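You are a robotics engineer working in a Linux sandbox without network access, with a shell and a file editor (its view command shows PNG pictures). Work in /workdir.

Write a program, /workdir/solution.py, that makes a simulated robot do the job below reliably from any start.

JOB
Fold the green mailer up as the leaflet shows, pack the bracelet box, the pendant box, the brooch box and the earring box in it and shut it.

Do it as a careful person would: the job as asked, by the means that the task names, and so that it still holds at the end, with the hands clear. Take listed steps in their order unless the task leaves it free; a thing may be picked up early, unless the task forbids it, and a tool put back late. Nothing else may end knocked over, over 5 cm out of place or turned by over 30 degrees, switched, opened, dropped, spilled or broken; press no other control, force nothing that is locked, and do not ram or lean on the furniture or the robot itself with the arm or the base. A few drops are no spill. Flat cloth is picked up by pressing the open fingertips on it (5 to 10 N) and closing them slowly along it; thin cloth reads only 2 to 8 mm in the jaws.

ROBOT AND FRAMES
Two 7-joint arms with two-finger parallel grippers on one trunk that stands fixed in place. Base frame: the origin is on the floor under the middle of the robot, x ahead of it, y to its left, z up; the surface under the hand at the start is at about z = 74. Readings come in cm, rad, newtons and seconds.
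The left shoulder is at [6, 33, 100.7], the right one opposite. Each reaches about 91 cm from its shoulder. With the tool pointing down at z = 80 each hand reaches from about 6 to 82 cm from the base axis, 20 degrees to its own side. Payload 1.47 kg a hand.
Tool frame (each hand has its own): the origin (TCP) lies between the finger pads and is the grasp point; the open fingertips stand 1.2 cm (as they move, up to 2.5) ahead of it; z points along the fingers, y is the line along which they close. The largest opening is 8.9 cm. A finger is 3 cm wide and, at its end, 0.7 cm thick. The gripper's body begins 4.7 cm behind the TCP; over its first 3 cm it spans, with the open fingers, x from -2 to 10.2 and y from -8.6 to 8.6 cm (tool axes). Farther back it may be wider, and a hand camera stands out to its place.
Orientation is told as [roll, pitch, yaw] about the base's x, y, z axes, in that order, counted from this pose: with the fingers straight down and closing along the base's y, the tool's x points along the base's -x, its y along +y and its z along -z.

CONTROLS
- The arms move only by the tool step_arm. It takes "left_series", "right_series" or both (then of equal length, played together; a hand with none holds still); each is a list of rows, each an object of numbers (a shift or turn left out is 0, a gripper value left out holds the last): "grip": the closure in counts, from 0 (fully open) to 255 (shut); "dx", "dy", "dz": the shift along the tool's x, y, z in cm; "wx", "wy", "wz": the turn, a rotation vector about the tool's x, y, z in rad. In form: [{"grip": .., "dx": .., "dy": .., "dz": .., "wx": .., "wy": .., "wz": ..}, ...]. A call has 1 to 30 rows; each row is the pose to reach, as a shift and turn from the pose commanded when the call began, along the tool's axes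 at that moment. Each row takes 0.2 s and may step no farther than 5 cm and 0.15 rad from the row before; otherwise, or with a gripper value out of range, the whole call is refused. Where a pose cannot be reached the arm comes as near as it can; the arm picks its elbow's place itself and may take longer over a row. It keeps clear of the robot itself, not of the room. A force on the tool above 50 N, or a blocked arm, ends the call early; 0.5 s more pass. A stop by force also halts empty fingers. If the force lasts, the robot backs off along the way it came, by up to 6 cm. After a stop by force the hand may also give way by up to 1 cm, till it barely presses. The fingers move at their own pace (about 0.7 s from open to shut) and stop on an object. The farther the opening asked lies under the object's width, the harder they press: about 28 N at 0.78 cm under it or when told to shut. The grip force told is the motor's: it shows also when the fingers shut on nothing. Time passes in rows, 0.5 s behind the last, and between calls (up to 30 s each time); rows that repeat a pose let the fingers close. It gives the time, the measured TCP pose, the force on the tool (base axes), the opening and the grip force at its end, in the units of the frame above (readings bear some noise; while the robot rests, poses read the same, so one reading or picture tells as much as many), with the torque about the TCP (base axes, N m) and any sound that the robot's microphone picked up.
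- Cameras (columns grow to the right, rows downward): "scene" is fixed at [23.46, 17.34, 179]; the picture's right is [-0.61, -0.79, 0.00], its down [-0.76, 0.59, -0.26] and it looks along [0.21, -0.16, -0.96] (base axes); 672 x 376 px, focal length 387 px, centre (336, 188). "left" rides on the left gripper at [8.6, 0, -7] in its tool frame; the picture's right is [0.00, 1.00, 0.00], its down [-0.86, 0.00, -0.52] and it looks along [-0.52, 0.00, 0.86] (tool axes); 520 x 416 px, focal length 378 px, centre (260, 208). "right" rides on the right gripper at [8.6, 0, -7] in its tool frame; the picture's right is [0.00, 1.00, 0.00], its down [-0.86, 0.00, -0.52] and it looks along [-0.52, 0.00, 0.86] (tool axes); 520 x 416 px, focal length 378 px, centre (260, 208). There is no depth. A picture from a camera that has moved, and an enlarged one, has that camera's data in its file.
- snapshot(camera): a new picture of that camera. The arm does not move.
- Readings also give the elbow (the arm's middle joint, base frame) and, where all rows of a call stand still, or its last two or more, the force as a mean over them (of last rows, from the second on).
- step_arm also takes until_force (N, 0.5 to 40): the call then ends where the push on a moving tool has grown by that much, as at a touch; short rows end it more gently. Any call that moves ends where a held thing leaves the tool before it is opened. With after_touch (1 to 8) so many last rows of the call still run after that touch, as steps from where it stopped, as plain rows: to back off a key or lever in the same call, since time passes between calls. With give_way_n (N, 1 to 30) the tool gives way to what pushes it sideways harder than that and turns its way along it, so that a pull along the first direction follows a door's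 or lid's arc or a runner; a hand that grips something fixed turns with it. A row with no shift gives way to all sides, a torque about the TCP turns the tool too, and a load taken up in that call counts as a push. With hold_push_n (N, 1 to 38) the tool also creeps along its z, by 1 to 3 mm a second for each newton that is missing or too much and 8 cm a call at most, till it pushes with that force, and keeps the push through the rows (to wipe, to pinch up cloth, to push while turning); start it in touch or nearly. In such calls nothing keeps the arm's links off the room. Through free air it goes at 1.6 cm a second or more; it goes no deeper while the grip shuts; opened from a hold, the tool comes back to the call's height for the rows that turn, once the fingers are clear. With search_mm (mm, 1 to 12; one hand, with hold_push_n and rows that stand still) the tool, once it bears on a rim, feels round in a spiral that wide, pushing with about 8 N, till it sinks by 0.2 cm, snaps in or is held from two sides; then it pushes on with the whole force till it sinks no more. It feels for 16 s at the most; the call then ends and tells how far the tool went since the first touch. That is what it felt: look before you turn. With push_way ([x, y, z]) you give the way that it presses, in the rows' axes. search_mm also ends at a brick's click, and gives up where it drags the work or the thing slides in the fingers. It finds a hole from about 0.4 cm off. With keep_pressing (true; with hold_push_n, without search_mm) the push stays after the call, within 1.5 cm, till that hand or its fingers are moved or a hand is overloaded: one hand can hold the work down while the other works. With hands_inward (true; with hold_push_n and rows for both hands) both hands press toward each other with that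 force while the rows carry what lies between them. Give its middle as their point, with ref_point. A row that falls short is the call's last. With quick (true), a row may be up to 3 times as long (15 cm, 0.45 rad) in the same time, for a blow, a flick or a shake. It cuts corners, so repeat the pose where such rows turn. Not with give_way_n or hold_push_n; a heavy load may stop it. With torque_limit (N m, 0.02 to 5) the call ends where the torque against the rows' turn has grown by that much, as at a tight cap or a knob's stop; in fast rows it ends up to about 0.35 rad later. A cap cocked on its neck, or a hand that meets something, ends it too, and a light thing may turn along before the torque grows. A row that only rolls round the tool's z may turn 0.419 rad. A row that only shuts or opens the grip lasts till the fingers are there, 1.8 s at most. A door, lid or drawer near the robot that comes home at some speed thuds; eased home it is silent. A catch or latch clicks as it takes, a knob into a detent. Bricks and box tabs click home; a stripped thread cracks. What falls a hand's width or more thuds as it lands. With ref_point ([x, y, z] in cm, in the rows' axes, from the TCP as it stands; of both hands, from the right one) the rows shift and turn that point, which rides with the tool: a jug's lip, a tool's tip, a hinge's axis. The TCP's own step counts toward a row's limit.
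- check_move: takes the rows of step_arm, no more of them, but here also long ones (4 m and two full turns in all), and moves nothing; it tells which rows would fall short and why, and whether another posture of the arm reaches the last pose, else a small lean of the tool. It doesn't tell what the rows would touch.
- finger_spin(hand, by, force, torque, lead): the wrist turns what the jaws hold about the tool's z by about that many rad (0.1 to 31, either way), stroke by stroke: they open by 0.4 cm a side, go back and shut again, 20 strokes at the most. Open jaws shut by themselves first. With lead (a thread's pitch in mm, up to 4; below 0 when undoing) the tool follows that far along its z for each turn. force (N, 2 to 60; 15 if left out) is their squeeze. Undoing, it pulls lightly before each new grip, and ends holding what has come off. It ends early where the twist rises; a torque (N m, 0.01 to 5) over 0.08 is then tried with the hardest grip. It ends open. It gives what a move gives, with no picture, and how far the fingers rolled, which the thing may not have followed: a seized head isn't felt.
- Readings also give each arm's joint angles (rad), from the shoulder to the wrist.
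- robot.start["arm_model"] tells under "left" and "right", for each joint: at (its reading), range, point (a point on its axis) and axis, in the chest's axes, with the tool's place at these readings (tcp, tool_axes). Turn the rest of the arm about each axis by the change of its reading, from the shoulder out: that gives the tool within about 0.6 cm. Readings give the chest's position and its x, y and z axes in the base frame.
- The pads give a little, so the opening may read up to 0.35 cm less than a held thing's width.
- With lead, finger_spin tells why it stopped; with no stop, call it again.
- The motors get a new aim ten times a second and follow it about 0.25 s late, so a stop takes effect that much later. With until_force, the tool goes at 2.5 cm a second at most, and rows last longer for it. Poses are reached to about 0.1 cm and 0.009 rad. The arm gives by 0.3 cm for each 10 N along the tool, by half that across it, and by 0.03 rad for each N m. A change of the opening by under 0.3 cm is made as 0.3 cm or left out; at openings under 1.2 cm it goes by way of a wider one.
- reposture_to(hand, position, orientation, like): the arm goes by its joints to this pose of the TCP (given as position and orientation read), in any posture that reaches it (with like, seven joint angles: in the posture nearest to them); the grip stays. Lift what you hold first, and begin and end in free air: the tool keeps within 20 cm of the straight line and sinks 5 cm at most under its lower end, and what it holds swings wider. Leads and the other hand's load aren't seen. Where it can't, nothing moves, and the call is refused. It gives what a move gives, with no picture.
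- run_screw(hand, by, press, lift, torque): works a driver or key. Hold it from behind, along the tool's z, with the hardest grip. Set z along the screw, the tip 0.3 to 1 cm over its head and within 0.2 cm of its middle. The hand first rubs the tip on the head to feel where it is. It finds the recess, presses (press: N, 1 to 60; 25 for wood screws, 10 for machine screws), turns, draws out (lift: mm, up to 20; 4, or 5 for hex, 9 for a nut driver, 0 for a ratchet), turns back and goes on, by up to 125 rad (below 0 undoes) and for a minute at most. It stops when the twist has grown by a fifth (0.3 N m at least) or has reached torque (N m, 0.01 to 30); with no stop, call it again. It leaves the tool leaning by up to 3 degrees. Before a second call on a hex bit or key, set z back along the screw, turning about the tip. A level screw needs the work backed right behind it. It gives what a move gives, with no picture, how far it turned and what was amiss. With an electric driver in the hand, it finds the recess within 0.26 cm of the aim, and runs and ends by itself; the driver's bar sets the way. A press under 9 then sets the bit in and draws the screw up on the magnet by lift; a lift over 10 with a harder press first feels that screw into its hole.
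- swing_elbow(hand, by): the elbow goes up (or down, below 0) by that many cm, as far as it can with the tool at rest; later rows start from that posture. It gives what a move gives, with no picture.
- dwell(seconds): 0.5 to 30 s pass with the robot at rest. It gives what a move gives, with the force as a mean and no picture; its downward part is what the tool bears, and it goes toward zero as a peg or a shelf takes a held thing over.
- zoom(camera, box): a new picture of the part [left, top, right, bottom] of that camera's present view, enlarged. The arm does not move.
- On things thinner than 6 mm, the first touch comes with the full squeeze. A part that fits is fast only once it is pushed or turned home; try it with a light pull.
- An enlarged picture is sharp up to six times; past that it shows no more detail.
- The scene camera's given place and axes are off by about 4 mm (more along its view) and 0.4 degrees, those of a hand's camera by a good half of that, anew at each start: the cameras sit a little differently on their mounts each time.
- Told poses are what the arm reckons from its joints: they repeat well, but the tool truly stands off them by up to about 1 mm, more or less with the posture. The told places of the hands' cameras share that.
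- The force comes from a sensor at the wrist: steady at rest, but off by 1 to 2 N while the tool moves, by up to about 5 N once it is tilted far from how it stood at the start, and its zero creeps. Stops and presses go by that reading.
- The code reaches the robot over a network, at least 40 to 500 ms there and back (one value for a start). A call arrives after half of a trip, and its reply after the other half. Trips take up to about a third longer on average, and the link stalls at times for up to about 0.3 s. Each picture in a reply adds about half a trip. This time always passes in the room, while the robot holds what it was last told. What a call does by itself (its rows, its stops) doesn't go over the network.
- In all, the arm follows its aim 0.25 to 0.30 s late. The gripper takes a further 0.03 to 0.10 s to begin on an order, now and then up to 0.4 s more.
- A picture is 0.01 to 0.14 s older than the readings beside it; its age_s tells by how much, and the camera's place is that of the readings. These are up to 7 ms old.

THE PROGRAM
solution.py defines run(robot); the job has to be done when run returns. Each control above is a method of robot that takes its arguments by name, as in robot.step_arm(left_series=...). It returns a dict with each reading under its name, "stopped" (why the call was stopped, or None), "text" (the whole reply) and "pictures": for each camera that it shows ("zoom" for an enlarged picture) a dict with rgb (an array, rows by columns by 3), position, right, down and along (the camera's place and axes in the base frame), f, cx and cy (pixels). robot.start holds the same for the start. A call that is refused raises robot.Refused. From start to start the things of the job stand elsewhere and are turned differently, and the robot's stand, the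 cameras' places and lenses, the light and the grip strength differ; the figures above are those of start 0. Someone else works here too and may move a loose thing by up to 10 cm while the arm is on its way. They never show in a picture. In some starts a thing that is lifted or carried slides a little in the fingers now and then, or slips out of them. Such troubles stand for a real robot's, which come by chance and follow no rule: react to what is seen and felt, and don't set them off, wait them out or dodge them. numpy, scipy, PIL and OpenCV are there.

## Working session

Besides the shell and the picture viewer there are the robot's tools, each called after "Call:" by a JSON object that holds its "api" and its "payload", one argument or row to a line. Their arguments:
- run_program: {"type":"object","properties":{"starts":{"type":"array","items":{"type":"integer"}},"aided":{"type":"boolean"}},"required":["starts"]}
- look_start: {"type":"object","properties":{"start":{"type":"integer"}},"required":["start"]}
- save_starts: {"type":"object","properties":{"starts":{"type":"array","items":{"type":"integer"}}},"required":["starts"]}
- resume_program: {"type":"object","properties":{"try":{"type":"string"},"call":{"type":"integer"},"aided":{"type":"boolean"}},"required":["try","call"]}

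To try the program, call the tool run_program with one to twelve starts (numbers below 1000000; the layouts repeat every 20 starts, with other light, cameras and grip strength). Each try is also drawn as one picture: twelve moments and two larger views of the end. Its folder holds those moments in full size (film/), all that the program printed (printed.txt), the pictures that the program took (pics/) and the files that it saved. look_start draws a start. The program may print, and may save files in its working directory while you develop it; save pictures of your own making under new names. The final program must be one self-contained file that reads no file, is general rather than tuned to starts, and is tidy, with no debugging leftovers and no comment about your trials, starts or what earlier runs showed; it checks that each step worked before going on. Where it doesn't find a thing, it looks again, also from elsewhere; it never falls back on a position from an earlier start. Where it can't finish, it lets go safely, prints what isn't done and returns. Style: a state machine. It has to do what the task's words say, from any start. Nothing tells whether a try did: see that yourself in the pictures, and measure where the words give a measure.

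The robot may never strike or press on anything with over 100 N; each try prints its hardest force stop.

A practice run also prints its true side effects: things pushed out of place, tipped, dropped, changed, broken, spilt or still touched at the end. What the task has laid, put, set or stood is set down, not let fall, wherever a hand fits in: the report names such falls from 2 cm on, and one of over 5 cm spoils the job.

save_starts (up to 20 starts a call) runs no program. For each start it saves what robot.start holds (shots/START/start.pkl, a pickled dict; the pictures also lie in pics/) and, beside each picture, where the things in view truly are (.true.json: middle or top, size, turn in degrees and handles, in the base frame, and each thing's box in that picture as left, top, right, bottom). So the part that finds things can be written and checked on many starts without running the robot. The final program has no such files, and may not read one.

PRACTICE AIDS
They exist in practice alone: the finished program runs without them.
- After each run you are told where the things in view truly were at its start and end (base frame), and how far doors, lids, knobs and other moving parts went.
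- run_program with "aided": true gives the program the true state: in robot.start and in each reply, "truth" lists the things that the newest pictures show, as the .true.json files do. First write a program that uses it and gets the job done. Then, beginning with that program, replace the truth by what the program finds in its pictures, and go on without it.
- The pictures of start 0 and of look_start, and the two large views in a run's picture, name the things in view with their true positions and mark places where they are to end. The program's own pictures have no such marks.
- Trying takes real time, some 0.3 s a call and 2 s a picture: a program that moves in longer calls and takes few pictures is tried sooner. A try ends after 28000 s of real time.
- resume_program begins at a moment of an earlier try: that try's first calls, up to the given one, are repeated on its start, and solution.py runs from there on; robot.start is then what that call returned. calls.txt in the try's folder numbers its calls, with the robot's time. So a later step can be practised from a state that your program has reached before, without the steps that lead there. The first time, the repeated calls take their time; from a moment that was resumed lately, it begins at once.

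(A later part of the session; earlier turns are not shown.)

```bash
cd /workdir && cat src/p6_pack.py src/p7_job.py
```

```text
# ----------------------------------------------------------------------------- moving the boxes

# Where each box goes in the tray, in the order of packing. The hand only fits near the tray's middle, so the two small
# boxes lie on the long one. Place of the box's underside; turn of the hand in the tray; turns of the hand on the box
# (0: closing across its width); lean of the hand toward its camera; how far the box is shoved toward the back wall.
Slot = collections.namedtuple("Slot", "place turns grips lean shove")
SLOTS = {
    "bracelet box": Slot((-1.5, 0, CARD), (tilted(-5, 0, 90), tilted(-5, 0, -90)), (0, 180), 0, 0),
    "pendant box": Slot((1.9, 0, CARD), (tilted(),), (90, -90), 22, 2.5),
    "brooch box": Slot((-1.3, -3.15, CARD + Box.height), (tilted(),), (90, -90), 0, 0),
    "earring box": Slot((-1.3, 3.4, CARD + Box.height), (tilted(),), (0, 90, 180, -90), 0, 0),
}
Grasp = collections.namedtuple("Grasp", "hand turn lean")
OVER_TABLE, OVER_WALL = 4.5, 8.5
CROWDING = (-1, 0.3), (0.3, 1.0), (1.0, 3.0)
QUARTERS = 0, 180, 90, -90
# Strokes of a fingertip that pushes a box: how far past the box's side it is, and how high over its top.
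TIPPING = (-2.6, 4), (-2.6, -1.5), (3.4, 0), (3.4, 4)
RAKING = (-2.6, 4), (-2.6, -0.5), (6.5, -0.5), (5.5, 4)


def hands_for(box):
    """The hand on a box's side of the table; near the middle, the other one too."""
    return sorted(HANDS, key=lambda hand: -SIDE[hand] * box.origin[1])[:1 if abs(box.origin[1]) > 15 else 2]


class Packer:
    """The moves that take the boxes about. They are carried low, and set down by touch."""

    def __init__(self, rig, sight):
        self.rig, self.sight, self.boxes, self.holder = rig, sight, {}, None
        self.crossing = 0  # the side wall that a box has been taken over without being set down yet

    @staticmethod
    def width(box, grasp):
        return box.size[0 if grasp.turn % 180 else 1]

    def others(self, box):
        return [other for other in self.boxes.values() if other and other.name != box.name]

    def on_box(self, box, grasp):
        """The hand as it holds a box: with about half its strength, which the card bears."""
        depth = 0.6 if grasp.lean == 0 else 0.3 + 1.6 * abs(sin(grasp.lean))
        return box.pose((0, 0, depth), rot_z(grasp.turn) @ tilted(-grasp.lean), grip_for(self.width(box, grasp) - 0.2))

    def around_box(self, box, grasp):
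        return self.on_box(box, grasp).with_grip(grip_for(self.width(box, grasp) + 2.4))

    def approach(self, box, grasp):
        """From a pose within easy reach, by way of one that shows the box, down to it."""
        pose = self.around_box(box, grasp)
        hover = pose.moved(pose.axes[:, 2] * -8).with_grip(OPEN)
        reach = (hover.p - self.rig.arms[grasp.hand].points[1]) * (1, 1, 0)
        length = np.linalg.norm(reach)
        return [hover.moved(UP * 5 + reach * (np.clip(length, 34, 56) / length - 1)), hover, pose]

    def crowding(self, box, path, mailer):
        """How much the hand along a path comes near anything but the bare table; 0 is not at all."""
        table, card = self.sight.table, mailer.points()
        fields = (table.under(self.others(box), 0.4), 2.2, 3), (table.room(table.free) <= 0.5, 4.0, 3), (table.tall(), 22, 60)
        worst = 0.0
        for pose in in_steps(path, 4, 0.4):
            points = hand_points(pose)
            worst = max(worst, sum(table.at(cells, points[points[:, 2] < TABLE + height]).sum() / many for cells, height, many in fields)
                        + 8 * max(0.0, 0.6 - hand_gap(pose, card[card[:, 2] > TABLE + 1])))
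        return worst

    def choose(self, box, options, path_of, mailer, checked, crowded):
        """The option whose way an arm can go and is crowded within some bounds; only its first poses are checked for that."""
        options = [o for o in options if crowded[0] < self.crowding(box, path_of(o)[1:checked], mailer) <= crowded[1]]
        with contextlib.suppress(Trouble):
            return self.rig.choose(options, lambda o: {o[0].hand: path_of(o)}, 0.2 if crowded[1] < 1 else -0.1)
        return None

    def pick(self, box, grasp):
        """Takes a box after a look at it from close by; gives it as it lay."""
        rig, hand = self.rig, grasp.hand
        high, hover, _ = self.approach(box, grasp)
        self.boxes[box.name] = None
        rig.come(hand, high, 0)
        rig.go(hand, hover, step=2.5)
        seen = self.sight.box_in(box.name, self.sight.views(hand))
        if seen is None:
            raise Trouble(f"the {box.name} is no longer where it was")
        seen = seen.placed(*seen.origin[:2], box.yaw + wrap(seen.yaw - box.yaw, 90 if box.size[0] == box.size[1] else 180))
        if np.linalg.norm(seen.origin - box.origin) > 2 or abs(seen.yaw - box.yaw) > 12:
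            self.boxes[box.name] = seen
            raise Trouble(f"the {box.name} has moved")
        pose = self.around_box(seen, grasp)
        rig.go(hand, pose.moved(pose.axes[:, 2] * -2.5), step=1.5)
        if likeness(seen, self.sight.views(hand)) < 0.6:
            raise Trouble(f"the {box.name} is no longer under the hand")
        if rig.go(hand, pose, step=0.5, until_force=5):
            raise Trouble(f"a finger has met something beside the {box.name}")
        rig.go(hand, pose.with_grip(grip_for(self.width(box, grasp) + 0.6)), self.on_box(seen, grasp))
        self.holder = hand
        self.check_hold(box, grasp)
        return seen

    def check_hold(self, box, grasp):
        if not self.rig.squeezes(grasp.hand) or self.rig.width(grasp.hand) > self.width(box, grasp) + 0.5:
            raise Trouble(f"the {box.name} is not properly in the fingers")

    def lower(self, hand, pose, beyond=0.35):
        """Lowers the held box by touch to a pose or a little beyond it. It may come to rest on another box."""
        self.rig.go(hand, pose.moved(UP * -beyond), step=0.5, until_force=6)
        if self.rig.pose(hand).p[2] > pose.p[2] + Box.height + 0.3:
            raise Trouble("the box meets something on its way down")

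    def release(self):
        hand, self.holder = self.holder, None
        self.rig.grip(hand, grip_for(self.rig.width(hand) + 0.9))

    def push(self, box, ways, stroke, mailer):
        """Pushes a box with the shut fingers in the first of some ways (degrees from its length) that a hand can go."""
        def path_of(option):
            grasp, way, aside = option
            start, turn = -box.size[1 if way % 180 else 0] / 2, rot_z(way) @ tilted(grasp.lean, aside, grasp.turn)
            return [box.pose(rot_z(way) @ (start + on, 0, box.height + over), turn, SHUT) for on, over in stroke]
        options = [(Grasp(hand, turn, lean), way, aside) for way, hand, aside, lean, turn in
                   itertools.product(ways, hands_for(box), (0, 30, -30), (0, 40, -40), (90, -90))]
        option = self.choose(box, options, path_of, mailer, None, (-1, 1.0))
        self.boxes[box.name] = None
        if option is None:
            raise Trouble(f"no hand can get at the {box.name}")
        hand, path = option[0].hand, path_of(option)
        self.rig.come(hand, path[0], 0)
        self.rig.go(hand, *path, step=0.5, until_force=9)
        self.rig.retire(hand)

    def rake(self, box, mailer):
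        """Draws a box that no hand can grip over free table, toward where the hand moves with ease."""
        table, goal = self.sight.table, unit(box.local(self.rig.rest_place[hands_for(box)[0]])[:2])
        taken, ways = ~table.free | table.under([mailer, *self.others(box)], 0.5), []
        for gain, way in sorted(((goal @ (cos(way), sin(way)), way) for way in QUARTERS), reverse=True):
            sweep = table.under([box.shifted(length * cos(way), length * sin(way)) for length in (4, 8)], 0)
            if gain > 0.5 and not (sweep & taken).any():
                ways.append(way)
        self.push(box, ways, RAKING, mailer)

    def shifting_path(self, box, grasp, place):
        start, end = (self.on_box(b, grasp) for b in (box, place))
        return [start.moved(UP * OVER_TABLE), end.moved(UP * OVER_TABLE), end.moved(UP * 1.8), end]

    def shift_box(self, box, places, mailer):
        """Lays a box down in the first of some places on the table that a hand can take it to.
        One that stands on its edge is only laid flat, and one that cannot be gripped is only drawn nearer."""
        rig = self.rig
        if box.stands:
            self.push(box, (90, -90), TIPPING, mailer)
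            return

        def path_of(option):
            return self.approach(box, option[0]) + self.shifting_path(box, *option)
        turns = [turn for turn in QUARTERS if self.width(box, Grasp(None, turn, 0)) < 7]
        for crowded, leans, place in itertools.product(CROWDING, ((0,), (25, -25)), places):
            options = [(Grasp(*grasp), place) for grasp in itertools.product(hands_for(box), turns, leans)]
            option = self.choose(box, options, path_of, mailer, None, crowded)
            if option:
                break
        else:
            self.rake(box, mailer)
            return
        grasp, hand = option[0], option[0].hand
        path = self.shifting_path(self.pick(box, grasp), *option)
        rig.go(hand, *path[:3], step=2.0)
        self.check_hold(box, grasp)
        self.lower(hand, path[3])
        self.release()
        rig.shift(hand, UP * 6, step=2.0)
        rig.retire(hand)

    def packing_path(self, box, grasp, turn, mailer):
        """Up from the table, to the tray's side, round to the slot's heading, up, over the wall and down into the slot."""
        start, slot = self.on_box(box, grasp), SLOTS[box.name]
        in_tray = mailer.axes @ turn @ rot_z(-grasp.turn) @ box.axes.T
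        end = Pose(mailer.world(slot.place) + in_tray @ (start.p - box.origin), in_tray @ start.axes, start.grip)
        end = end.moved(UP * box.size[1] / 2 * np.linalg.norm(in_tray[2, :2]))
        lifted, over = start.moved(UP * OVER_TABLE), Pose((*end.p[:2], start.p[2] + OVER_WALL), end.axes, end.grip)
        x, y, _ = mailer.world((-2, 24 * SIDE[grasp.hand], 0))
        turned = Pose(lifted.p, rot_z(heading(in_tray)) @ start.axes, start.grip)
        return [lifted, *[Pose((x, y, pose.p[2]), pose.axes, pose.grip) for pose in (lifted, turned, over)], over, end]

    def slide_in_hand(self, box, grasp):
        """How far the held box, which lay as given, has slid in the fingers."""
        was, now = self.on_box(box, grasp), self.rig.pose(grasp.hand)
        turn = now.axes @ was.axes.T
        due = Box(box.name, now.p + turn @ (box.origin - was.p), heading(turn @ box.axes))
        views = self.sight.views(grasp.hand)
        seen = fit(due, views, shrinks=(8, 4))
        across = unit(now.axes[:, 0] * (1, 1, 0))
        slide = (seen.origin - due.origin) @ across
        if likeness(seen, views) < 0.5 or abs(slide) > 1.6:
            raise Trouble(f"the {box.name} hangs askew in the fingers")
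        return across * slide * (abs(slide) > 0.3)

    def packing_option(self, box, mailer, crowded):
        """A grasp and a turn with which a hand can take a box from where it lies to its slot; or None."""
        slot, hand = SLOTS[box.name], HAND[1 if box.origin[1] > mailer.origin[1] else -1]
        options = [(Grasp(hand, grip, slot.lean), turn) for grip in slot.grips for turn in slot.turns if not box.stands]
        return self.choose(box, options, lambda o: self.approach(box, o[0]) + self.packing_path(box, *o, mailer),
                           mailer, -2, (-1, crowded))

    def make_handy(self, box, spots, mailer):
        """Lays a box down on one of some spots, turned so that it can be packed from there."""
        places = [box.placed(*spot, box.yaw + turn) for spot in spots for turn in (0, 30, -30, 60, -60, 90, -90)]
        handy = list(itertools.islice((place for place in places if self.packing_option(place, mailer, 0.3)), 6))
        self.shift_box(box, handy + places[::7], mailer)

    def pack_box(self, box, option, mailer):
        rig, grasp, hand, slot = self.rig, option[0], option[0].hand, SLOTS[box.name]
        box = self.pick(box, grasp)
        lifted, arrived, turned, raised, over, end = self.packing_path(box, *option, mailer)
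        rig.go(hand, lifted, arrived, turned, step=2.5)
        self.check_hold(box, grasp)
        slide = np.zeros(3) if slot.shove else self.slide_in_hand(box, grasp)  # The back wall places a shoved box.
        self.sight.confirm(mailer, hand)
        self.crossing = SIDE[hand]
        rig.go(hand, raised, over.moved(-slide), step=2.5)
        self.check_hold(box, grasp)
        shove = mailer.axes[:, 0] * slot.shove
        if slot.shove:
            self.lower(hand, end.moved(UP * (Box.height + 0.8) - slide))
            rig.shift(hand, shove, step=0.4)
        self.lower(hand, end.moved(shove - slide), beyond=slot.place[2])
        self.release()
        self.crossing = 0
        rig.shift(hand, UP * 7, step=1.5)
        rig.retire(hand)

    def put_back(self, mailer):
        """Sets a box that is still in the fingers down on the table."""
        rig, hand = self.rig, self.holder
        rig.sync(hand)
        if rig.squeezes(hand):
            pose = rig.aims[hand]
            x, y, _ = mailer.local(pose.p)
            if abs(y) < 20 and abs(x) < 12:
                lifted = Pose((*pose.p[:2], TABLE + OVER_WALL + 3), pose.axes, pose.grip)
                rig.go(hand, lifted, lifted.moved(mailer.axes[:, 1] * (24 * SIDE[hand] - y)), step=2.0)
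            rig.shift(hand, UP * min(0.0, TABLE + 2.3 - rig.aims[hand].p[2]), step=0.5, until_force=6)
        self.release()


# ----------------------------------------------------------------------------- the job

class State(enum.Enum):
    SURVEY = "find the mailer and the boxes"
    CLEAR = "clear the room for folding"
    BREAK_IN = "break in the long creases"
    BACK_WALL = "raise the back wall"
    FRONT_WALL = "raise the front wall"
    EARS = "fold the ears in"
    LOOSEN = "raise the side flaps"
    LEFT_WALL = "roll the left wall down"
    RIGHT_WALL = "roll the right wall down"
    PACK = "pack the boxes"
    LID_FLAPS = "fold the tuck flap and the wings"
    SHUT = "shut the lid"
    DONE = "done"


TURNS_ALLOWED = collections.defaultdict(lambda: 8, {State.CLEAR: 16, State.PACK: 24, State.LID_FLAPS: 14})
TROUBLES_IN_A_ROW = 4
LONG_WALLS = [("back",), ("front",)]


def flap(side):
    return tuple((part, side) for part in ("outer", "top", "inner"))


class Job:
    """The state machine. A state looks at what is there; it passes on if its work is done, else it acts and looks again."""

    def __init__(self, robot):
        self.rig = Rig(robot)
        self.sight = Sight(self.rig)
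        self.folder, self.packer = Folder(self.rig, self.sight), Packer(self.rig, self.sight)
        self.turns, self.done = collections.Counter(), set()
        self.overfold = {"back": None, "front": None}
        self.flat_place = self.bench = None

    def run(self, state=State.SURVEY):
        troubles = 0
        while state is not State.DONE and self.turns[state] < TURNS_ALLOWED[state] and troubles < TROUBLES_IN_A_ROW:
            self.turns[state] += 1
            try:
                self.let_go()
                state, troubles = getattr(self, state.name.lower())(), 0
            except Exception as trouble:  # whatever it is, the hands are freed and the work is looked at anew
                print(f"Trying to {state.value}: {trouble}.")
                self.sight.latest.clear()
                troubles += 1
        if state is not State.DONE:
            for _ in range(3):
                with contextlib.suppress(Trouble, self.rig.robot.Refused):
                    self.let_go()
            print("Not done:", "; ".join(s.value for s in list(State)[list(State).index(state):-1]) + ".")

    def let_go(self):
        """Frees both hands, the one that holds the mailer down last."""
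        self.rig.planned = {}
        if self.packer.holder:
            self.packer.put_back(self.folder.mailer)
        for hand in sorted(HANDS, key=lambda hand: hand != self.rig.moved_last):
            self.rig.withdraw(hand)

    def look(self, groups, from_above=False):
        """Measures the mailer's place and some creases; gives the angles of all."""
        self.folder.mailer = self.sight.find_mailer(self.folder.mailer, groups, from_above)
        return self.folder.mailer.folds

    def look_at_lid(self):
        return self.look([("lid",), ("tuck",), (("wing", 1),), (("wing", -1),)], from_above=True)

    def look_at_walls(self):
        """Ears that are folded in do not show against the card, so each is taken for that until it is seen."""
        self.assume(dict.fromkeys(EARS, 75.0))
        return self.look(LONG_WALLS + [(ear,) for ear in EARS])

    def assume(self, folds):
        """Notes the angles of creases that the cameras cannot measure."""
        self.folder.mailer = self.folder.mailer.folded(folds)

    def off_bench(self):
        mailer = self.folder.mailer
        return np.linalg.norm(mailer.origin - self.bench.origin) > 2.5 or abs(mailer.yaw) > 6

    def aside(self):
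        """Where the left arm has room to roll the left wall down."""
        y = np.clip(self.rig.room_width["left"] - 70, -17, -13)
        return Mailer(max(50, self.bench.origin[0]), y, 0)

    def box(self, name):
        self.packer.boxes[name] = self.packer.boxes[name] or self.sight.find_box(name)
        return self.packer.boxes[name]

    def spots(self, box, kept_clear, near):
        """Some places on the table with room for a box and the fingers, the nearest to a point first."""
        table, radius = self.sight.table, np.linalg.norm(box.size) / 2
        others = table.under(self.packer.others(box), 0)
        reach = np.minimum(*[np.linalg.norm(table.cells - arm.points[1, :2], axis=2) for arm in self.rig.arms.values()])
        fitting = (table.room(table.free & ~others) > radius + 2) & (table.room(~kept_clear) > radius + 0.5) & (reach < 68)
        costs = np.linalg.norm(table.cells - near, axis=2) + 1.5 * np.abs(reach - np.clip(reach, 34, 56))
        spots = []
        for spot in table.cells[fitting][np.argsort(costs[fitting])]:
            if len(spots) < 5 and all(np.linalg.norm(spot - other) > 7 for other in spots):
                spots.append(spot)
        return spots

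    def survey(self):
        self.folder.mailer, self.packer.boxes = self.sight.survey(1 + self.turns[State.SURVEY])
        near, far = self.sight.table.free_stretch(14)
        self.rig.room_width["left"] = max(OWN_WIDTH["left"], self.sight.table.left_edge())
        y = min(0.0, self.rig.room_width["left"] - 52)
        self.flat_place = Mailer(max(near + 8, min(44, far - 31)), y, 0)
        self.bench = Mailer(max(44, near + 8), y, 0)
        return State.CLEAR

    def folding_room(self):
        """The cells that the flat mailer and the low parts of the hands will sweep."""
        table, blank = self.sight.table, self.folder.mailer
        sweep = [a.towards(b, t) for a, b in ((blank, self.flat_place), (self.flat_place, self.bench)) for t in span(0, 1, 0.1)]
        fields = [place.world([(x, y, 0) for x, y in mirrored([(near, half), (far, half)])]) for place, near, far, half in
                  ((blank, -16, 0, 7), (self.flat_place, -18, 0, 7), (self.bench, -14, 14, 28), (self.aside(), -8, 8, 16))]
        return table.under(sweep, 1.0) | table.cover(fields)

    def clear(self):
        self.look([])
        room = self.folding_room()
        for box in [self.box(name) for name in BOX_SIZES]:
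            if (self.sight.table.under([box], 0) & room).any():
                places = [box.placed(*spot, box.yaw) for spot in self.spots(box, room, box.origin[:2])]
                self.packer.shift_box(box, places, self.folder.mailer)
                return State.CLEAR
        return State.BREAK_IN

    def break_in(self):
        folds = self.look([("front",), ("back",), ("base", "back"), ("front",)])
        if folds["base"] > 10:
            self.folder.rock_onto_base()
            return State.BREAK_IN
        self.assume({"base": 0.0})
        if folds["back"] > 15 and folds["front"] > 12:
            return State.BACK_WALL
        self.folder.break_back_crease(self.flat_place)
        return State.BREAK_IN

    def next_overfold(self, wall):
        """How far to fold a long wall over: by as much more as it stands short of upright. None if it will do."""
        angle, last = self.look_at_walls()[wall], self.overfold[wall]
        if angle > 79.5:
            return None
        self.overfold[wall] = 150.5 if last is None or angle < 60 else min(162.0, last + (83 - angle) / 2)
        return self.overfold[wall]

    def back_wall(self):
        angle = self.next_overfold("back")
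        if angle is None:
            return State.FRONT_WALL
        self.folder.raise_back_wall(angle)
        return State.BACK_WALL

    def front_wall(self):
        angle = self.next_overfold("front")
        if angle is None:
            return State.EARS
        self.folder.raise_front_wall(angle)
        return State.FRONT_WALL

    def ears(self):
        folds = self.look_at_walls()
        if self.off_bench():
            self.folder.slide_to(self.bench)
            return State.EARS
        for side in (1, -1):
            if ("ears", side) not in self.done or min(folds["front ear", side], folds["back ear", side]) < 15:
                self.folder.fold_ears(side)
                self.done.add(("ears", side))
                return State.EARS
        self.assume(dict.fromkeys(EARS, 75.0))
        return State.LOOSEN

    def loosen(self):
        if self.look([*LONG_WALLS, flap(-1)[:1], flap(-1)[1:]])["outer", -1] > 15:
            return State.LEFT_WALL
        if self.off_bench():
            self.folder.slide_to(self.bench)
        else:
            self.folder.loosen_flap(-1)
        return State.LOOSEN

    def side_wall(self, side, place):
        """True if the wall of one side is locked: it stands, and has clicked or has been pressed twice."""
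        folds = self.look([*LONG_WALLS, flap(side), flap(side)[:1], flap(side)[1:], flap(-side)[:1]])
        if self.turns["locking", side] >= 2 and folds["outer", side] > 80:
            self.assume(dict.fromkeys([*flap(side), ("front ear", side), ("back ear", side)], 90.0))
            return True
        self.turns["locking", side] += 2 if self.folder.fold_side(side, place) else 1
        self.assume(dict.fromkeys(flap(side), 90.0))
        return False

    def left_wall(self):
        return State.RIGHT_WALL if self.side_wall(1, self.aside()) else State.LEFT_WALL

    def right_wall(self):
        return State.PACK if self.side_wall(-1, self.bench) else State.RIGHT_WALL

    def pack(self):
        self.look([("lid",)])
        mailer, name = self.folder.mailer, next(name for name in SLOTS if name not in self.done)
        if self.packer.boxes[name] is None and self.sight.in_tray(name, mailer):
            if self.packer.crossing:
                self.folder.clear_rim(self.packer.crossing)
            self.done.add(name)
            return State.LID_FLAPS if self.done >= set(SLOTS) else State.PACK
        box, table, benched = self.box(name), self.sight.table, mailer.towards(self.bench, 1)
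        side = math.copysign(1, benched.local(box.origin)[1])
        in_the_way = (table.under([box], 0) & table.under([benched], 2.5)).any()
        option = None if in_the_way or self.off_bench() else self.packer.packing_option(box, mailer, 0.3 + 0.7 * self.turns[name])
        if option:
            self.packer.pack_box(box, option, mailer)
        elif in_the_way != self.off_bench():  # the tray makes room for the hand, or comes back
            self.packer.boxes[name] = None
            self.folder.slide_to(self.bench.shifted(0, -9 * side * in_the_way))
        else:
            self.turns[name] += 1
            spots = self.spots(box, table.under([mailer, benched], 6), benched.world((4, 22 * side, 0))[:2])
            self.packer.make_handy(box, spots, mailer)
        return State.PACK

    def lid_flaps(self):
        folds = self.look_at_lid()
        if self.off_bench():
            self.folder.slide_to(self.bench)
            return State.LID_FLAPS
        for crease, least in (("tuck", 27), (("wing", -1), 80), (("wing", 1), 80)):
            if folds[crease] < least and self.turns[crease] < 3:
                self.turns[crease] += 1
                if crease == "tuck":
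                    self.folder.break_tuck(-1)
                    self.assume({"tuck": 58.0})
                else:
                    self.folder.fold_wing(crease[1])
                return State.LID_FLAPS
        return State.SHUT

    def shut(self):
        lid = self.look([("lid",), ("tuck",)])["lid"]
        if lid > 80 and "lid" in self.done:
            return State.DONE
        if lid < 30:
            self.folder.swing_lid(1)
        else:
            self.folder.come_onto_lid(1)
        self.assume({"lid": 90.0, "tuck": 90.0, ("wing", 1): 90.0, ("wing", -1): 90.0})
        self.folder.press_lid(1)
        self.done.add("lid")
        return State.SHUT


def run(robot):
    Job(robot).run()
```

```bash
cd /workdir && cat src/dev.py src/x_peek.py; cat tt.sh tr.sh mont.py sheet.py; ls runs/115_start154 runs/115_start154/pics | tail -60
```

```text
np.set_printoptions(precision=2, suppress=True, linewidth=200)
import pickle, time, traceback, base64, zlib
LOG=open('log.txt','w'); TX=open('texts.txt','w'); TR=open('trace.txt','w')
def log(*a): print(*a,file=LOG,flush=True); print(*a,file=TR,flush=True)
def trace(*a): print(*a,file=TR,flush=True)
TRUTH={}; FRESH=set(); JOB=[]; NCALL=[0]; RESUME=None; STOP_AT=None; PICS=[]
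def note(r):
    new={t['name']:t for t in r.get('truth',[]) or []}
    TRUTH.update(new)
    if 'green mailer' not in new: return
    FRESH.clear(); FRESH.update(new)
    ax=rot_z(new['green mailer']['yaw']+90); c=np.array(new['green mailer']['centre'])
    flat=c[2]<74.35
    def put(k,v):
        if tname(k) not in new and flat: TRUTH[tname(k)]={'now':v}; FRESH.add(tname(k))
    def up(k,end):
        a=np.array(new[tname(k)]['axis'])@ax*k[1]*end; return math.degrees(math.atan2(a[2],end*a[0]))
    for s in (1,-1):
        for w,end in (('front',-1),('back',1)):
            if tname((w+' ear',s)) in new: put(w,up((w+' ear',s),end))
        if tname(('top',s)) in new:
            p=(np.array(new[tname(('top',s))]['pivot'])-c)@ax; put(('outer',s),math.degrees(math.atan2(p[2],s*p[1]-9.83)))
    for s in (1,-1):
        if tname(('wing',s)) in new and tname('back') in TRUTH: put('lid',wrap(up(('wing',s),1)-TRUTH[tname('back')]['now']))
NAMES={'base':'base','front':'front wall','back':'back wall','lid':'lid','tuck':'tuck flap','front ear':'front ear','back ear':'back ear','outer':'outer wall','top':'wall top','inner':'inner wall','wing':'lid wing'}
def tname(k): return 'green mailer '+(NAMES[k] if isinstance(k,str) else HAND[k[1]]+' '+NAMES[k[0]])
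def tfolds(): return {k:TRUTH[tname(k)]['now'] for k in PANELS if k!='base' and tname(k) in TRUTH}
def short(k): return k[:2] if isinstance(k,str) else HAND[k[1]][0].upper()+''.join(w[0] for w in k[0].split())
def ang(least=1.5): return ' '.join('%s%s%.1f'%(short(k),'=' if tname(k) in FRESH else '~',v) for k,v in tfolds().items() if abs(v)>least)
def tmailer():
    t=TRUTH['green mailer']; return Mailer(t['centre'][0],t['centre'][1],wrap(t['yaw']+90)).folded(tfolds())

class Proxy:
    def __init__(s,r):
        s.r=r; s.Refused=r.Refused; s.start=r.start
        if not r.start.get('arm_model'): s.start=dict(r.start); s.start['arm_model']=RESUME['arms']
    def __getattr__(s,name):
        def f(**a):
            NCALL[0]+=1; old={n:t['centre'] for n,t in TRUTH.items() if n in (*BOX_SIZES,'green mailer')}
            r=getattr(s.r,name)(**a); note(r); print('#',NCALL[0],name,r['text'],file=TX,flush=True)
            if name=='snapshot':
                PICS.append(dict(n=NCALL[0],cam=a['camera'],pic={k:np.array(v) for k,v in dict(r['pictures'][a['camera']]).items()},reply={k:v for k,v in JOB[0].rig.reply.items() if k.startswith(('left_','right_'))})); del PICS[:-9]
                return r
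            j=JOB[0]; j.rig.reply=r; m=j.folder.mailer or Mailer(0,0,0)
            for h in HANDS:
                if h+'_series' in a or a.get('hand')==h:
                    p=j.rig.pose(h); t=TRUTH.get('green mailer')
                    trace('   #%d'%NCALL[0],name[:4],h[0],len(a.get(h+'_series',[])),m.local(p.point(pad_edge(p.grip,0))),'F',np.round(j.rig.force(h)@m.axes,1),'w%.2f'%j.rig.width(h),
                          *['%s=%g'%(k[:5],v) for k,v in a.items() if k in('hold_push_n','until_force')],*(['|',m.local(t['centre']),'%.0f'%wrap(t['yaw']+90-m.yaw),ang()] if t else []))
            for l in r['text'].split('\n'):
                if 'out of reach' in l: log('   SHORT #%d'%NCALL[0],l[40:160])
                if 'leant' in l: log('   LEANT #%d'%NCALL[0],l[-70:])
                if l.startswith('heard'): log('   #%d'%NCALL[0],l)
            if r.get('stopped') and not ('until_force' in a and 'limit' not in r['stopped']): (trace if 'left the tool' in r['stopped'] and not j.packer.holder else log)('   STOP #%d'%NCALL[0],r['stopped'][:90])
            for n,c in old.items():
                d=np.linalg.norm(np.array(TRUTH[n]['centre'])-c)
                if d>1.5: trace('   MOVED #%d'%NCALL[0],n,c,TRUTH[n]['centre'])
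            return r
        return f
def thing_state(t): return t and (t.name,*t.origin,t.yaw,dict(t.folds))
def thing_from(s): return s and (Mailer(s[1],s[2],s[4]).folded(s[5]) if s[0]=='mailer' else Box(s[0],s[1:4],s[4]))
def job_state(j,name):
    return dict(state=name,n=NCALL[0],arms=j.robot.start['arm_model'],mailer=thing_state(j.folder.mailer),boxes={n:thing_state(b) for n,b in j.packer.boxes.items()},
        cams={n:(c.error,c.wood) for n,c in j.sight.cameras.items()},free=np.packbits(j.sight.table.free),bare=np.packbits(j.sight.table.bare),turns={k:v for k,v in j.turns.items() if not isinstance(k,State)},done=set(j.done),overfold=dict(j.overfold),places=[thing_state(j.flat_place),thing_state(j.bench)])
def restore(j,s):
    [j.rig.sync(h,SHUT) for h in HANDS if j.rig.reply[h+'_grip_force']>20]
    NCALL[0]=s['n']; j.folder.mailer=thing_from(s['mailer']); j.packer.boxes={n:thing_from(b) for n,b in s['boxes'].items()}
    for n,c in j.sight.cameras.items(): c.error,c.wood=s['cams'][n]
    j.sight.table.free=np.unpackbits(s['free'])[:170*250].reshape(170,250)>0; j.sight.table.bare=np.unpackbits(s.get('bare',s['free']))[:170*250].reshape(170,250)>0; j.turns.update(s.get('turns',{})); j.done=s['done']; j.overfold=s['overfold']; j.flat_place,j.bench=map(thing_from,s['places']); j.rig.room_width['left']=max(48.5,j.sight.table.left_edge())
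STATES={}
class Halt(BaseException): pass
def wrap_state(name):
    f=getattr(Job,name)
    def g(j):
        STATES[NCALL[0]]=job_state(j,name); pickle.dump(STATES,open('states.pkl','wb'))
        if STOP_AT==name: raise Halt()
        log('%s #%d t%.0f'%(name.upper(),NCALL[0],j.rig.reply['time_s']))
        try: return f(j)
        except Exception as e:
            log('  !!',repr(e)[:150],'#%d'%NCALL[0]); pickle.dump(PICS,open('pics_%d.pkl'%NCALL[0],'wb'))
            if not isinstance(e,Trouble): log(traceback.format_exc()[-700:])
            raise
    setattr(Job,name,g)
for _s in list(State)[:-1]: wrap_state(_s.name.lower())
def after(cls,name,show):
    f=getattr(cls,name)
    def g(*a,**k):
        r=f(*a,**k); show(r,*a); return r
    setattr(cls,name,g)
def show_mailer(m,sight,guess=None,groups=(),above=0):
    t=TRUTH.get('green mailer'); T=tfolds()
    log('   seen',np.round(vec(*m.origin[:2],m.yaw),1),'L%.2f'%likeness(m,list(sight.latest.values())),*(['err',np.round(vec(*(m.origin[:2]-t['centre'][:2]),wrap(m.yaw-t['yaw']-90)),1)] if t else []),
        *['%s %.0f%s'%(short(k),m.folds[k],'(%.0f)'%T[k] if tname(k) in FRESH else '') for k in dict.fromkeys(itertools.chain(*groups))])
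    trace('   truth',ang())
    if KEEP: pickle.dump(PICS[-4 if above else -3:],open('look_%d.pkl'%NCALL[0],'wb'))
KEEP=False
after(Sight,'find_mailer',show_mailer); after(Sight,'survey',lambda r,s,n: (show_mailer(r[0],s),log('   stretch',s.table.free_stretch(14))))
def show_box(b,s,name,views,*e):
    t=TRUTH.get(name); (log if b and b.stands else trace)('   box',name,len(views),b and b.stands and '!! STANDS' or '',b and np.round(vec(*b.origin[:2],b.yaw),1),*(['err',np.round(vec(*(b.origin[:2]-t['centre'][:2]),wrap(b.yaw-t['yaw'],90)),1)] if t and b else []))
after(Sight,'box_in',show_box)
after(Packer,'slide_in_hand',lambda r,*a: trace('   slide',r)); after(Sight,'in_tray',lambda r,s,n,m: log('   in',r))
def show_put(r,p,box,*a):
    t=TRUTH.get(box.name); m=JOB[0].folder.mailer
    log('   put',box.name[:3],np.round(box.origin[:2]),*([m.local(t['centre']),'%.0f'%wrap(t['yaw']-m.yaw,90)] if t else []))
after(Packer,"pack_box",show_put); after(Packer,'shift_box',show_put)
_likeness=likeness
def likeness(t,v):
    import sys; r=_likeness(t,v); n=sys._getframe(1).f_code.co_name
    if n in ('pick','slide_in_hand'): trace('   like',n,t.name[:3],'%.2f'%r)
    return r
_choose=Rig.choose
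def choose(rig,options,paths_of,*a):
    marks=[]; plan=rig.plan
    def p(paths): r=plan(paths); marks.append(round(r[0],1)); return r
    rig.plan=p
    try: r=_choose(rig,options,paths_of,*a); return r
    finally:
        del rig.plan
        if marks: (log if max(marks)<0.1 else trace)('   marks',*marks)
Rig.choose=choose
def run(robot):
    note(robot.start); t0=time.time(); j=Job(Proxy(robot)); j.robot=j.rig.robot; JOB.append(j)
    try:
        if RESUME: restore(j,RESUME); j.run(State[RESUME['state'].upper().replace('TUCK','LID_FLAPS')])
        else: j.run()
    except Halt: pass
    log('END #%d t%.0f real %.0f cpu %.0f'%(NCALL[0],j.rig.reply['time_s'],time.time()-t0,time.process_time()),ang())
def run(robot):
    note(robot.start); log(robot.start['text']); log(ang())
    for c in ('scene','left','right'):
        r=robot.snapshot(camera=c); note(r); log(c,ang())
    t=TRUTH['green mailer']; log(t)
    m=tmailer()
    for h in HANDS:
        r=robot.start
        p=Pose(r[h+'_position'],Rotation.from_euler('xyz',r[h+'_orientation']).as_matrix()@TOOL_DOWN,grip_for(r[h+'_gripper_width']))
        log(h,m.local(p.point(pad_edge(p.grip,0))),r[h+'_ft_force'],r[h+'_gripper_width'])
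#!/bin/bash
# ./tt.sh [hide regex] : whole trace of the newest run
cd /workdir; d=runs/$(ls runs|tail -1); sed 's/ [A-Za-z]*~[-0-9.]*//g; s/  */ /g; s/\[ /[/g; s/ \]/]/g; s/\. / /g; s/\.\]/]/g; s/ step / /' $d/trace.txt | sed -E "s/ (${1:-zzz})=[-0-9.]*//g" | cut -c1-200
#!/bin/bash
# ./tr.sh run from to [hide regex]
cd /workdir; awk -v a=$2 -v b=$3 'match($0,/#[0-9]+/){n=substr($0,RSTART+1,RLENGTH-1)+0} n>=a&&n<=b' runs/$1*/trace.txt | sed 's/ [A-Za-z]*~[-0-9.]*//g; s/  */ /g; s/\[ /[/g; s/ \]/]/g; s/\. / /g; s/\.\]/]/g; s/ step / /' | if [ -n "$4" ]; then sed -E "s/ ($4)=[-0-9.]*//g"; else cat; fi
import sys,glob,os,json
import numpy as np
from PIL import Image, ImageDraw
run=sys.argv[1]
dirs=sorted(glob.glob(f'runs/{run}_start*'))
def crop(path,c=(44,0,78),r=60):
    im=Image.open(path); j=json.load(open(path[:-3]+'json'))
    return im,j
tiles=[];ends=[]
for d in dirs:
    sc=sorted(glob.glob(d+'/pics/*_scene.png'))
    for idx,lst in ((-8,tiles),(-1,ends)):
        p=sc[idx]; im=Image.open(p).convert('RGB')
        t=im.crop((250,100,430,260)).resize((360,320),Image.LANCZOS)
        ImageDraw.Draw(t).text((4,4),d.split('_')[-1]+' '+os.path.basename(p),fill=(255,0,0))
        lst.append(t)
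for name,lst in (('packed',tiles),('ends',ends)):
    W=5;H=(len(lst)+W-1)//W
    M=Image.new('RGB',(360*W,320*H))
    for i,t in enumerate(lst): M.paste(t,((i%W)*360,(i//W)*320))
    M.save(f'/tmp/{name}.png')
import sys,glob,os
from PIL import Image, ImageDraw
d='/workdir/runs/'+sys.argv[1]+'/pics/'; a,b=int(sys.argv[2]),int(sys.argv[3]); flt=sys.argv[4] if len(sys.argv)>4 else ''
F=[f for f in sorted(glob.glob(d+'*.png')) if a<=int(os.path.basename(f)[:3])<=b and flt in os.path.basename(f)]
W=5; w,h=(380,304) if flt!='scene' else (380,213)
M=Image.new('RGB',(w*W,h*((len(F)+W-1)//W)))
for i,f in enumerate(F):
    im=Image.open(f).convert('RGB'); im.thumbnail((w,h),Image.LANCZOS); ImageDraw.Draw(im).text((3,3),os.path.basename(f),fill=(255,0,0)); M.paste(im,((i%W)*w,(i//W)*h))
M.save(sys.argv[5] if len(sys.argv)>5 else '/tmp/a.png')
459_right.json
459_right.png
460_scene.json
460_scene.png
463_right.json
463_right.png
464_scene.json
464_scene.png
483_right.json
483_right.png
486_left.json
486_left.png
487_right.json
487_right.png
488_scene.json
488_scene.png
491_right.json
491_right.png
492_scene.json
492_scene.png
508_right.json
508_right.png
510_left.json
510_left.png
511_right.json
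511_right.png
512_scene.json
512_scene.png
515_left.json
515_left.png
516_scene.json
516_scene.png
532_right.json
532_right.png
534_left.json
534_left.png
535_right.json
535_right.png
536_scene.json
536_scene.png
539_left.json
539_left.png
540_scene.json
540_scene.png
567_left.json
567_left.png
568_right.json
568_right.png
569_scene.json
569_scene.png
572_right.json
572_right.png
573_scene.json
573_scene.png
579_left.json
579_left.png
580_right.json
580_right.png
581_scene.json
581_scene.png
```

```bash
cd /workdir && cat src/p2_rig.py; cat src/x_exp.py; ls runs | grep -E "^09[0-9]"
```

```text
# ----------------------------------------------------------------------------- moving the robot

class Trouble(Exception):
    """A step could not be done."""


Course = collections.namedtuple("Course", "mark start balls work")
CRUISE, GIVE = 27.0, 0.03
OWN_WIDTH = {"left": 48.5, "right": 64.0}  # how far out the arms go without need


class Rig:
    """The two arms: keeps track of what they were told and turns paths of poses into calls."""

    def __init__(self, robot):
        self.robot, self.reply = robot, robot.start
        chest = np.array(self.reply["chest position"])
        self.arms = {h: ArmModel(SIDE[h], self.reply["arm_model"][h], chest, self.reply["chest axes"]) for h in HANDS}
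        self.aims, self.planned, self.rest, self.moved_last = {}, {}, {}, None
        self.room_width = {"left": OWN_WIDTH["left"], "right": math.inf}
        self.rest_place = {h: vec(42, 29 * SIDE[h], TABLE + CRUISE + 2) for h in HANDS}
        for hand, arm in self.arms.items():
            self.sync(hand, grip_for(self.width(hand)))
            pose = Pose(self.rest_place[hand], rot_z(-90 * SIDE[hand]) @ TOOL_DOWN, OPEN)
            self.rest[hand] = arm.solve(pose, vec(0, -0.4, 0, 2.2, 0, 1.3, 1.6))

    def width(self, hand):
        return self.reply[hand + "_gripper_width"]

    def squeezes(self, hand):
        return self.reply[hand + "_grip_force"] > 4

    def force(self, hand):
        return np.array(self.reply[hand + "_ft_force"])

    def joints(self, hand):
        return np.array(self.reply[hand + "_joint angles"])

    def pose(self, hand):
        axes = Rotation.from_euler("xyz", self.reply[hand + "_orientation"]).as_matrix() @ TOOL_DOWN
        return Pose(self.reply[hand + "_position"], axes, grip_for(self.width(hand)))

    def sync(self, hand, grip=None):
        """Takes the measured pose for the commanded one."""
        self.aims[hand] = self.pose(hand).with_grip(self.aims[hand].grip if grip is None else grip)

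    def call(self, name, **arguments):
        self.reply = getattr(self.robot, name)(**arguments)
        return self.reply

    def picture(self, camera):
        return self.robot.snapshot(camera=camera)["pictures"][camera]

    def heard(self, sound):
        return sound in self.reply["text"]

    def rows(self, paths, step, turn):
        """The paths cut into equally many poses, no farther apart than a step."""
        now, rows = {h: self.aims[h] for h in paths}, {h: [] for h in paths}
        for i in range(max(map(len, paths.values()))):
            goals = {h: path[min(i, len(path) - 1)] for h, path in paths.items()}
            gaps = np.array([now[h].gap(goal) for h, goal in goals.items()])
            count = max(1, math.ceil((gaps / (step, turn)).max() - 1e-6))
            for h, goal in goals.items():
                rows[h] += [now[h].towards(goal, (k + 1) / count) for k in range(count)]
            now = goals
        return rows

    def series(self, hand, poses):
        start, series = self.aims[hand], []
        for pose in poses:
            values = [*(pose.p - start.p) @ start.axes, *rotvec(start.axes.T @ pose.axes), pose.grip]
            series.append({k: round(float(v), 5) for k, v in zip(("dx", "dy", "dz", "wx", "wy", "wz", "grip"), values)})
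        return series

    def move(self, paths, step=4.0, turn=0.13, **options):
        """Plays paths (lists of poses, by hand) together. True if it ended at a touch that was asked for."""
        rows, self.moved_last = self.rows(paths, step, turn), next(iter(paths))
        for hand, poses in rows.items():
            postures = self.arms[hand].follow(poses, self.joints(hand))
            if postures is not None and not self.within_room(hand, postures, 0.0):
                raise Trouble("an arm would come too near the wall")
        while any(rows.values()):
            count = min(30, int(2.8 / turn), *map(len, rows.values()))
            self.call("step_arm", **{h + "_series": self.series(h, r[:count]) for h, r in rows.items()}, **options)
            stop, short = self.reply["stopped"], "out of reach" in self.reply["text"]
            if stop and "left the tool" in stop:
                count = min(count, int(re.search(r"row (\d+)", stop).group(1)))
            for hand, poses in rows.items():
                self.aims[hand] = poses[count - 1]
                free = np.linalg.norm(self.force(hand)) < 3.5
                if stop or short or free and self.aims[hand].gap(self.pose(hand))[0] > 0.25:
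                    self.sync(hand)
                elif "hold_push_n" in options:
                    self.sync(hand)
                    self.aims[hand] = self.aims[hand].moved(-GIVE * self.force(hand))
            if short:
                raise Trouble("an arm fell short of its way")
            rows = {h: r[count:] for h, r in rows.items()}
            if stop and "left the tool" in stop:
                rows = self.rows(rows, step, turn)
            elif stop and "until_force" in options and "limit" not in stop:
                return True
            elif stop:
                raise Trouble(stop.split(";")[0])
        return False

    def go(self, hand, *poses, **options):
        return self.move({hand: list(poses)}, **options)

    def shift(self, hand, by, **options):
        return self.go(hand, self.aims[hand].moved(by), **options)

    def grip(self, hand, grip):
        self.go(hand, self.aims[hand].with_grip(grip))

    def push(self, hand, force, way, poses=None, rows=8, **options):
        """Presses along a way with a steady force, standing still or following poses."""
        way = [float(v) for v in way @ self.aims[hand].axes]
        return self.move({hand: poses or [self.aims[hand]] * rows}, hold_push_n=force, push_way=way, **options)

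    def reposture(self, hand, joints):
        """Takes an arm to a posture; a call that is refused is made again."""
        tcp, tool, _, _ = self.arms[hand].forward(joints)
        goal = dict(position=tcp.tolist(), orientation=Rotation.from_matrix(tool @ TOOL_DOWN).as_euler("xyz").tolist())
        for _ in range(3):
            try:
                stop = self.call("reposture_to", hand=hand, like=joints.tolist(), **goal)["stopped"]
            except self.robot.Refused as refusal:
                stop = str(refusal)
                continue
            self.sync(hand)
            if not stop:
                return
            if "left the tool" not in stop:
                break
        raise Trouble(stop.split(";")[0])

    def above(self, pose):
        return Pose((*pose.p[:2], max(TABLE + CRUISE, pose.p[2])), pose.axes, pose.grip)

    def within_room(self, hand, postures, margin):
        """Whether some postures keep an arm off the side wall, or at least bring it no nearer."""
        balls = np.array([self.arms[hand].balls(joints) for joints in (self.joints(hand), *postures)])
        out = (balls[..., 1] * SIDE[hand] + BALL_RADII).max(1)
        return out.max() < max(self.room_width[hand] - margin, out[0] + 0.2)

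    def can_go(self, hand, pose, then_rest=False):
        postures = self.arms[hand].follow(in_steps([self.aims[hand], pose], 4, 0.2), self.joints(hand))
        if postures is not None and then_rest:
            postures = [*postures, *np.linspace(postures[-1], self.rest[hand], 9)]
        return postures is not None and self.within_room(hand, postures, 0.8)

    def rooms(self, hand, balls):
        """Marks for how clear an arm keeps of the side wall, of its own shoulder, of the table and of the trunk."""
        out, elbow = (balls[..., 1] * SIDE[hand] + BALL_RADII).max(), balls[:, AT_ELBOW]
        return (self.room_width[hand] - 0.8 - out, 0.8 + (OWN_WIDTH[hand] - 1.6 - out) / 12,
                (np.linalg.norm(balls[:, FROM_WRIST, None] - balls[:, None, AT_SHOULDER], axis=3).min() - 11) / 4,
                (balls[:, AT_ELBOW.start:ARM_BALLS, 2].min() - TABLE - 6) / 4, (balls[..., 0].min() + 14) / 4,
                (np.maximum(elbow[..., 0], elbow[..., 1] * SIDE[hand]).min() - 17) / 4)

    def courses(self, hand, path):
        """The ways in which an arm can go from rest along a path, each with a mark (1 is good, under 0 is bad)."""
        arm, found, top = self.arms[hand], [], self.above(path[0])
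        down, work = in_steps([top, path[0]], 7, 0.25), in_steps(path, 7, 0.25)
        for seed in arm.seeds(top, self.rest[hand]):
            first = arm.solve(top, seed)
            for joints in [] if first is None else arm.swivels(top, first):
                on = arm.follow(down + work[1:], joints)
                if on is None:
                    continue
                lead = np.linspace(self.rest[hand], joints, 7)
                balls = np.array([arm.balls(j) for j in (*lead, *on)])
                swerve = np.array([arm.forward(j)[0] for j in lead]) - np.linspace(self.rest_place[hand], top.p, 7)
                mark = min(1.0, *self.rooms(hand, balls), (np.minimum(on - arm.low, arm.high - on).min() - 0.06) / 0.2,
                           (1.0 - np.abs(np.diff(on, axis=0)).max()) / 0.5,
                           (17 - np.linalg.norm(swerve, axis=1).max()) / 5, (swerve[:, 2].min() + 4) / 2)
                found.append(Course(mark - 0.03 * np.linalg.norm((joints - self.rest[hand])[:6]), joints, balls, len(work)))
        return found

    def plan(self, paths):
        """The best courses for one path, or for two of which the second is gone while the first is under way."""
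        options = [self.courses(hand, path) for hand, path in paths.items()]
        for hand in set(HANDS) - set(paths):
            options.insert(0, [Course(1.0, None, self.arms[hand].balls(self.joints(hand))[None], 1)])
        best = -math.inf, None
        for courses in itertools.product(*options):
            mark = min(course.mark for course in courses) + 0.1 * sum(course.mark for course in courses)
            if mark > best[0]:
                first, second = courses
                gaps = np.linalg.norm(first.balls[-first.work:, None, :, None] - second.balls[:, None], axis=4)
                gaps[..., ARM_BALLS:, ARM_BALLS:] = np.inf
                mark = min(mark, ((gaps - BALL_RADII[:, None] - BALL_RADII).min() + 1) / 4)
            if mark > best[0]:
                best = mark, courses[-len(paths):]
        return best

    def choose(self, options, paths_of, least=-0.3):
        """Picks the option whose paths suit the arms best; come() then takes the postures planned for them."""
        best = least, None, None
        for option in options:
            paths = paths_of(option)
            mark, courses = self.plan(paths)
            if mark > best[0]:
                best = mark, option, dict(zip(paths, courses))
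            if mark > 0.8:
                break
        if best[2] is None:
            raise Trouble("the arms cannot reach the work")
        self.planned = best[2]
        return best[1]

    def come(self, hand, pose, gap=3.0):
        """From rest to a little over a pose."""
        if hand in self.planned:
            self.reposture(hand, self.planned.pop(hand).start)
        self.go(hand, self.above(pose), *[pose.moved(UP * (gap + h)) for h in (4.5, 2.5, 1, 0)])

    def retire(self, hand):
        """Straight up, then to rest with open fingers. Where the elbow would swing out too far, it is drawn in bit by bit."""
        self.sync(hand)
        arm, top = self.arms[hand], self.above(self.aims[hand])
        if not self.can_go(hand, top, then_rest=True):  # the wrist's roll is eased off its limit on the way
            top = Pose(top.p, arm.forward(self.joints(hand) * (1, 1, 1, 1, 1, 1, 0.75))[1], top.grip)
        for pose in in_steps([self.aims[hand], top], 3, 0.3)[1:] + [top] * 3:
            if self.can_go(hand, top, then_rest=True):
                self.go(hand, top, top.with_grip(OPEN))
                break
            joints = arm.solve(pose, self.joints(hand))
            postures = [] if joints is None else [j for j in arm.swivels(pose, joints, 1) if self.within_room(hand, [j], 0.8)]
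            if postures:
                self.reposture(hand, min(postures, key=lambda j: np.linalg.norm((j - self.rest[hand])[:6])))
        else:
            self.grip(hand, OPEN)
        self.reposture(hand, self.rest[hand])

    def withdraw(self, hand):
        """Lets go of the mailer and backs away to rest, from wherever the hand is."""
        self.sync(hand)
        if self.aims[hand].grip == SHUT and self.width(hand) > 0.12:
            self.shift(hand, GIVE * self.force(hand))  # a hand that still pushed would leap as it opens
            self.grip(hand, grip_for(self.width(hand) + 2))
        pose = self.aims[hand]
        if pose.p[2] < TABLE + CRUISE - 3:
            backs = (pose.moved(pose.axes[:, 2] * -length) for length in (7, 5, 3, 1))
            self.go(hand, next((back for back in backs if self.can_go(hand, back)), pose), step=1.5)
        if np.abs(self.joints(hand) - self.rest[hand]).max() > 0.1 or self.width(hand) < 8.5:
            self.retire(hand)

def lower(self,hand,pose):
    j=JOB[0]; m=j.folder.mailer
    rig=self.rig; rig.go(hand,pose.moved(UP*-1.5),step=0.4)
    self.release(); rig.sync(hand); base=rig.aims[hand]
    roll=90 if np.linalg.norm(m.pose((0,0,0),tilted(0,0,90),0).axes-base.axes)<1 else -90
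    for lean,x in ((-5,-1.5),(-8,-0.9),(-2.5,-1.7),(0,-2.1)):
        trace('   lean',lean)
        for dx,z in ((0,3),(0,1.0),(-1.2,1.0),(1.2,1.0),(0,1.0),(0,3)):
            rig.go(hand,m.pose((x+dx,0,z),tilted(lean,0,roll),base.grip),step=0.3)
    rig.shift(hand,UP*7,step=1.5); rig.retire(hand)
    raise Halt()
Packer.lower=lower
090_start26
091_start10
091_start119
091_start2
091_start3
091_start4
091_start5
091_start7
091_start8
092_start120
092_start121
092_start122
092_start123
092_start124
092_start125
092_start126
092_start127
092_start128
092_start129
093_start123
094_start123
095_start130
095_start131
095_start132
095_start133
095_start134
095_start135
095_start136
095_start137
095_start138
095_start139
097_start135
098_start134
098_start140
098_start141
098_start142
098_start143
098_start144
098_start145
098_start146
098_start147
098_start148
098_start149
098_start150
099_start140
```

```bash
cd /workdir && python3 sheet.py 115_start154 456 492 && echo ok
```

```text
ok
```

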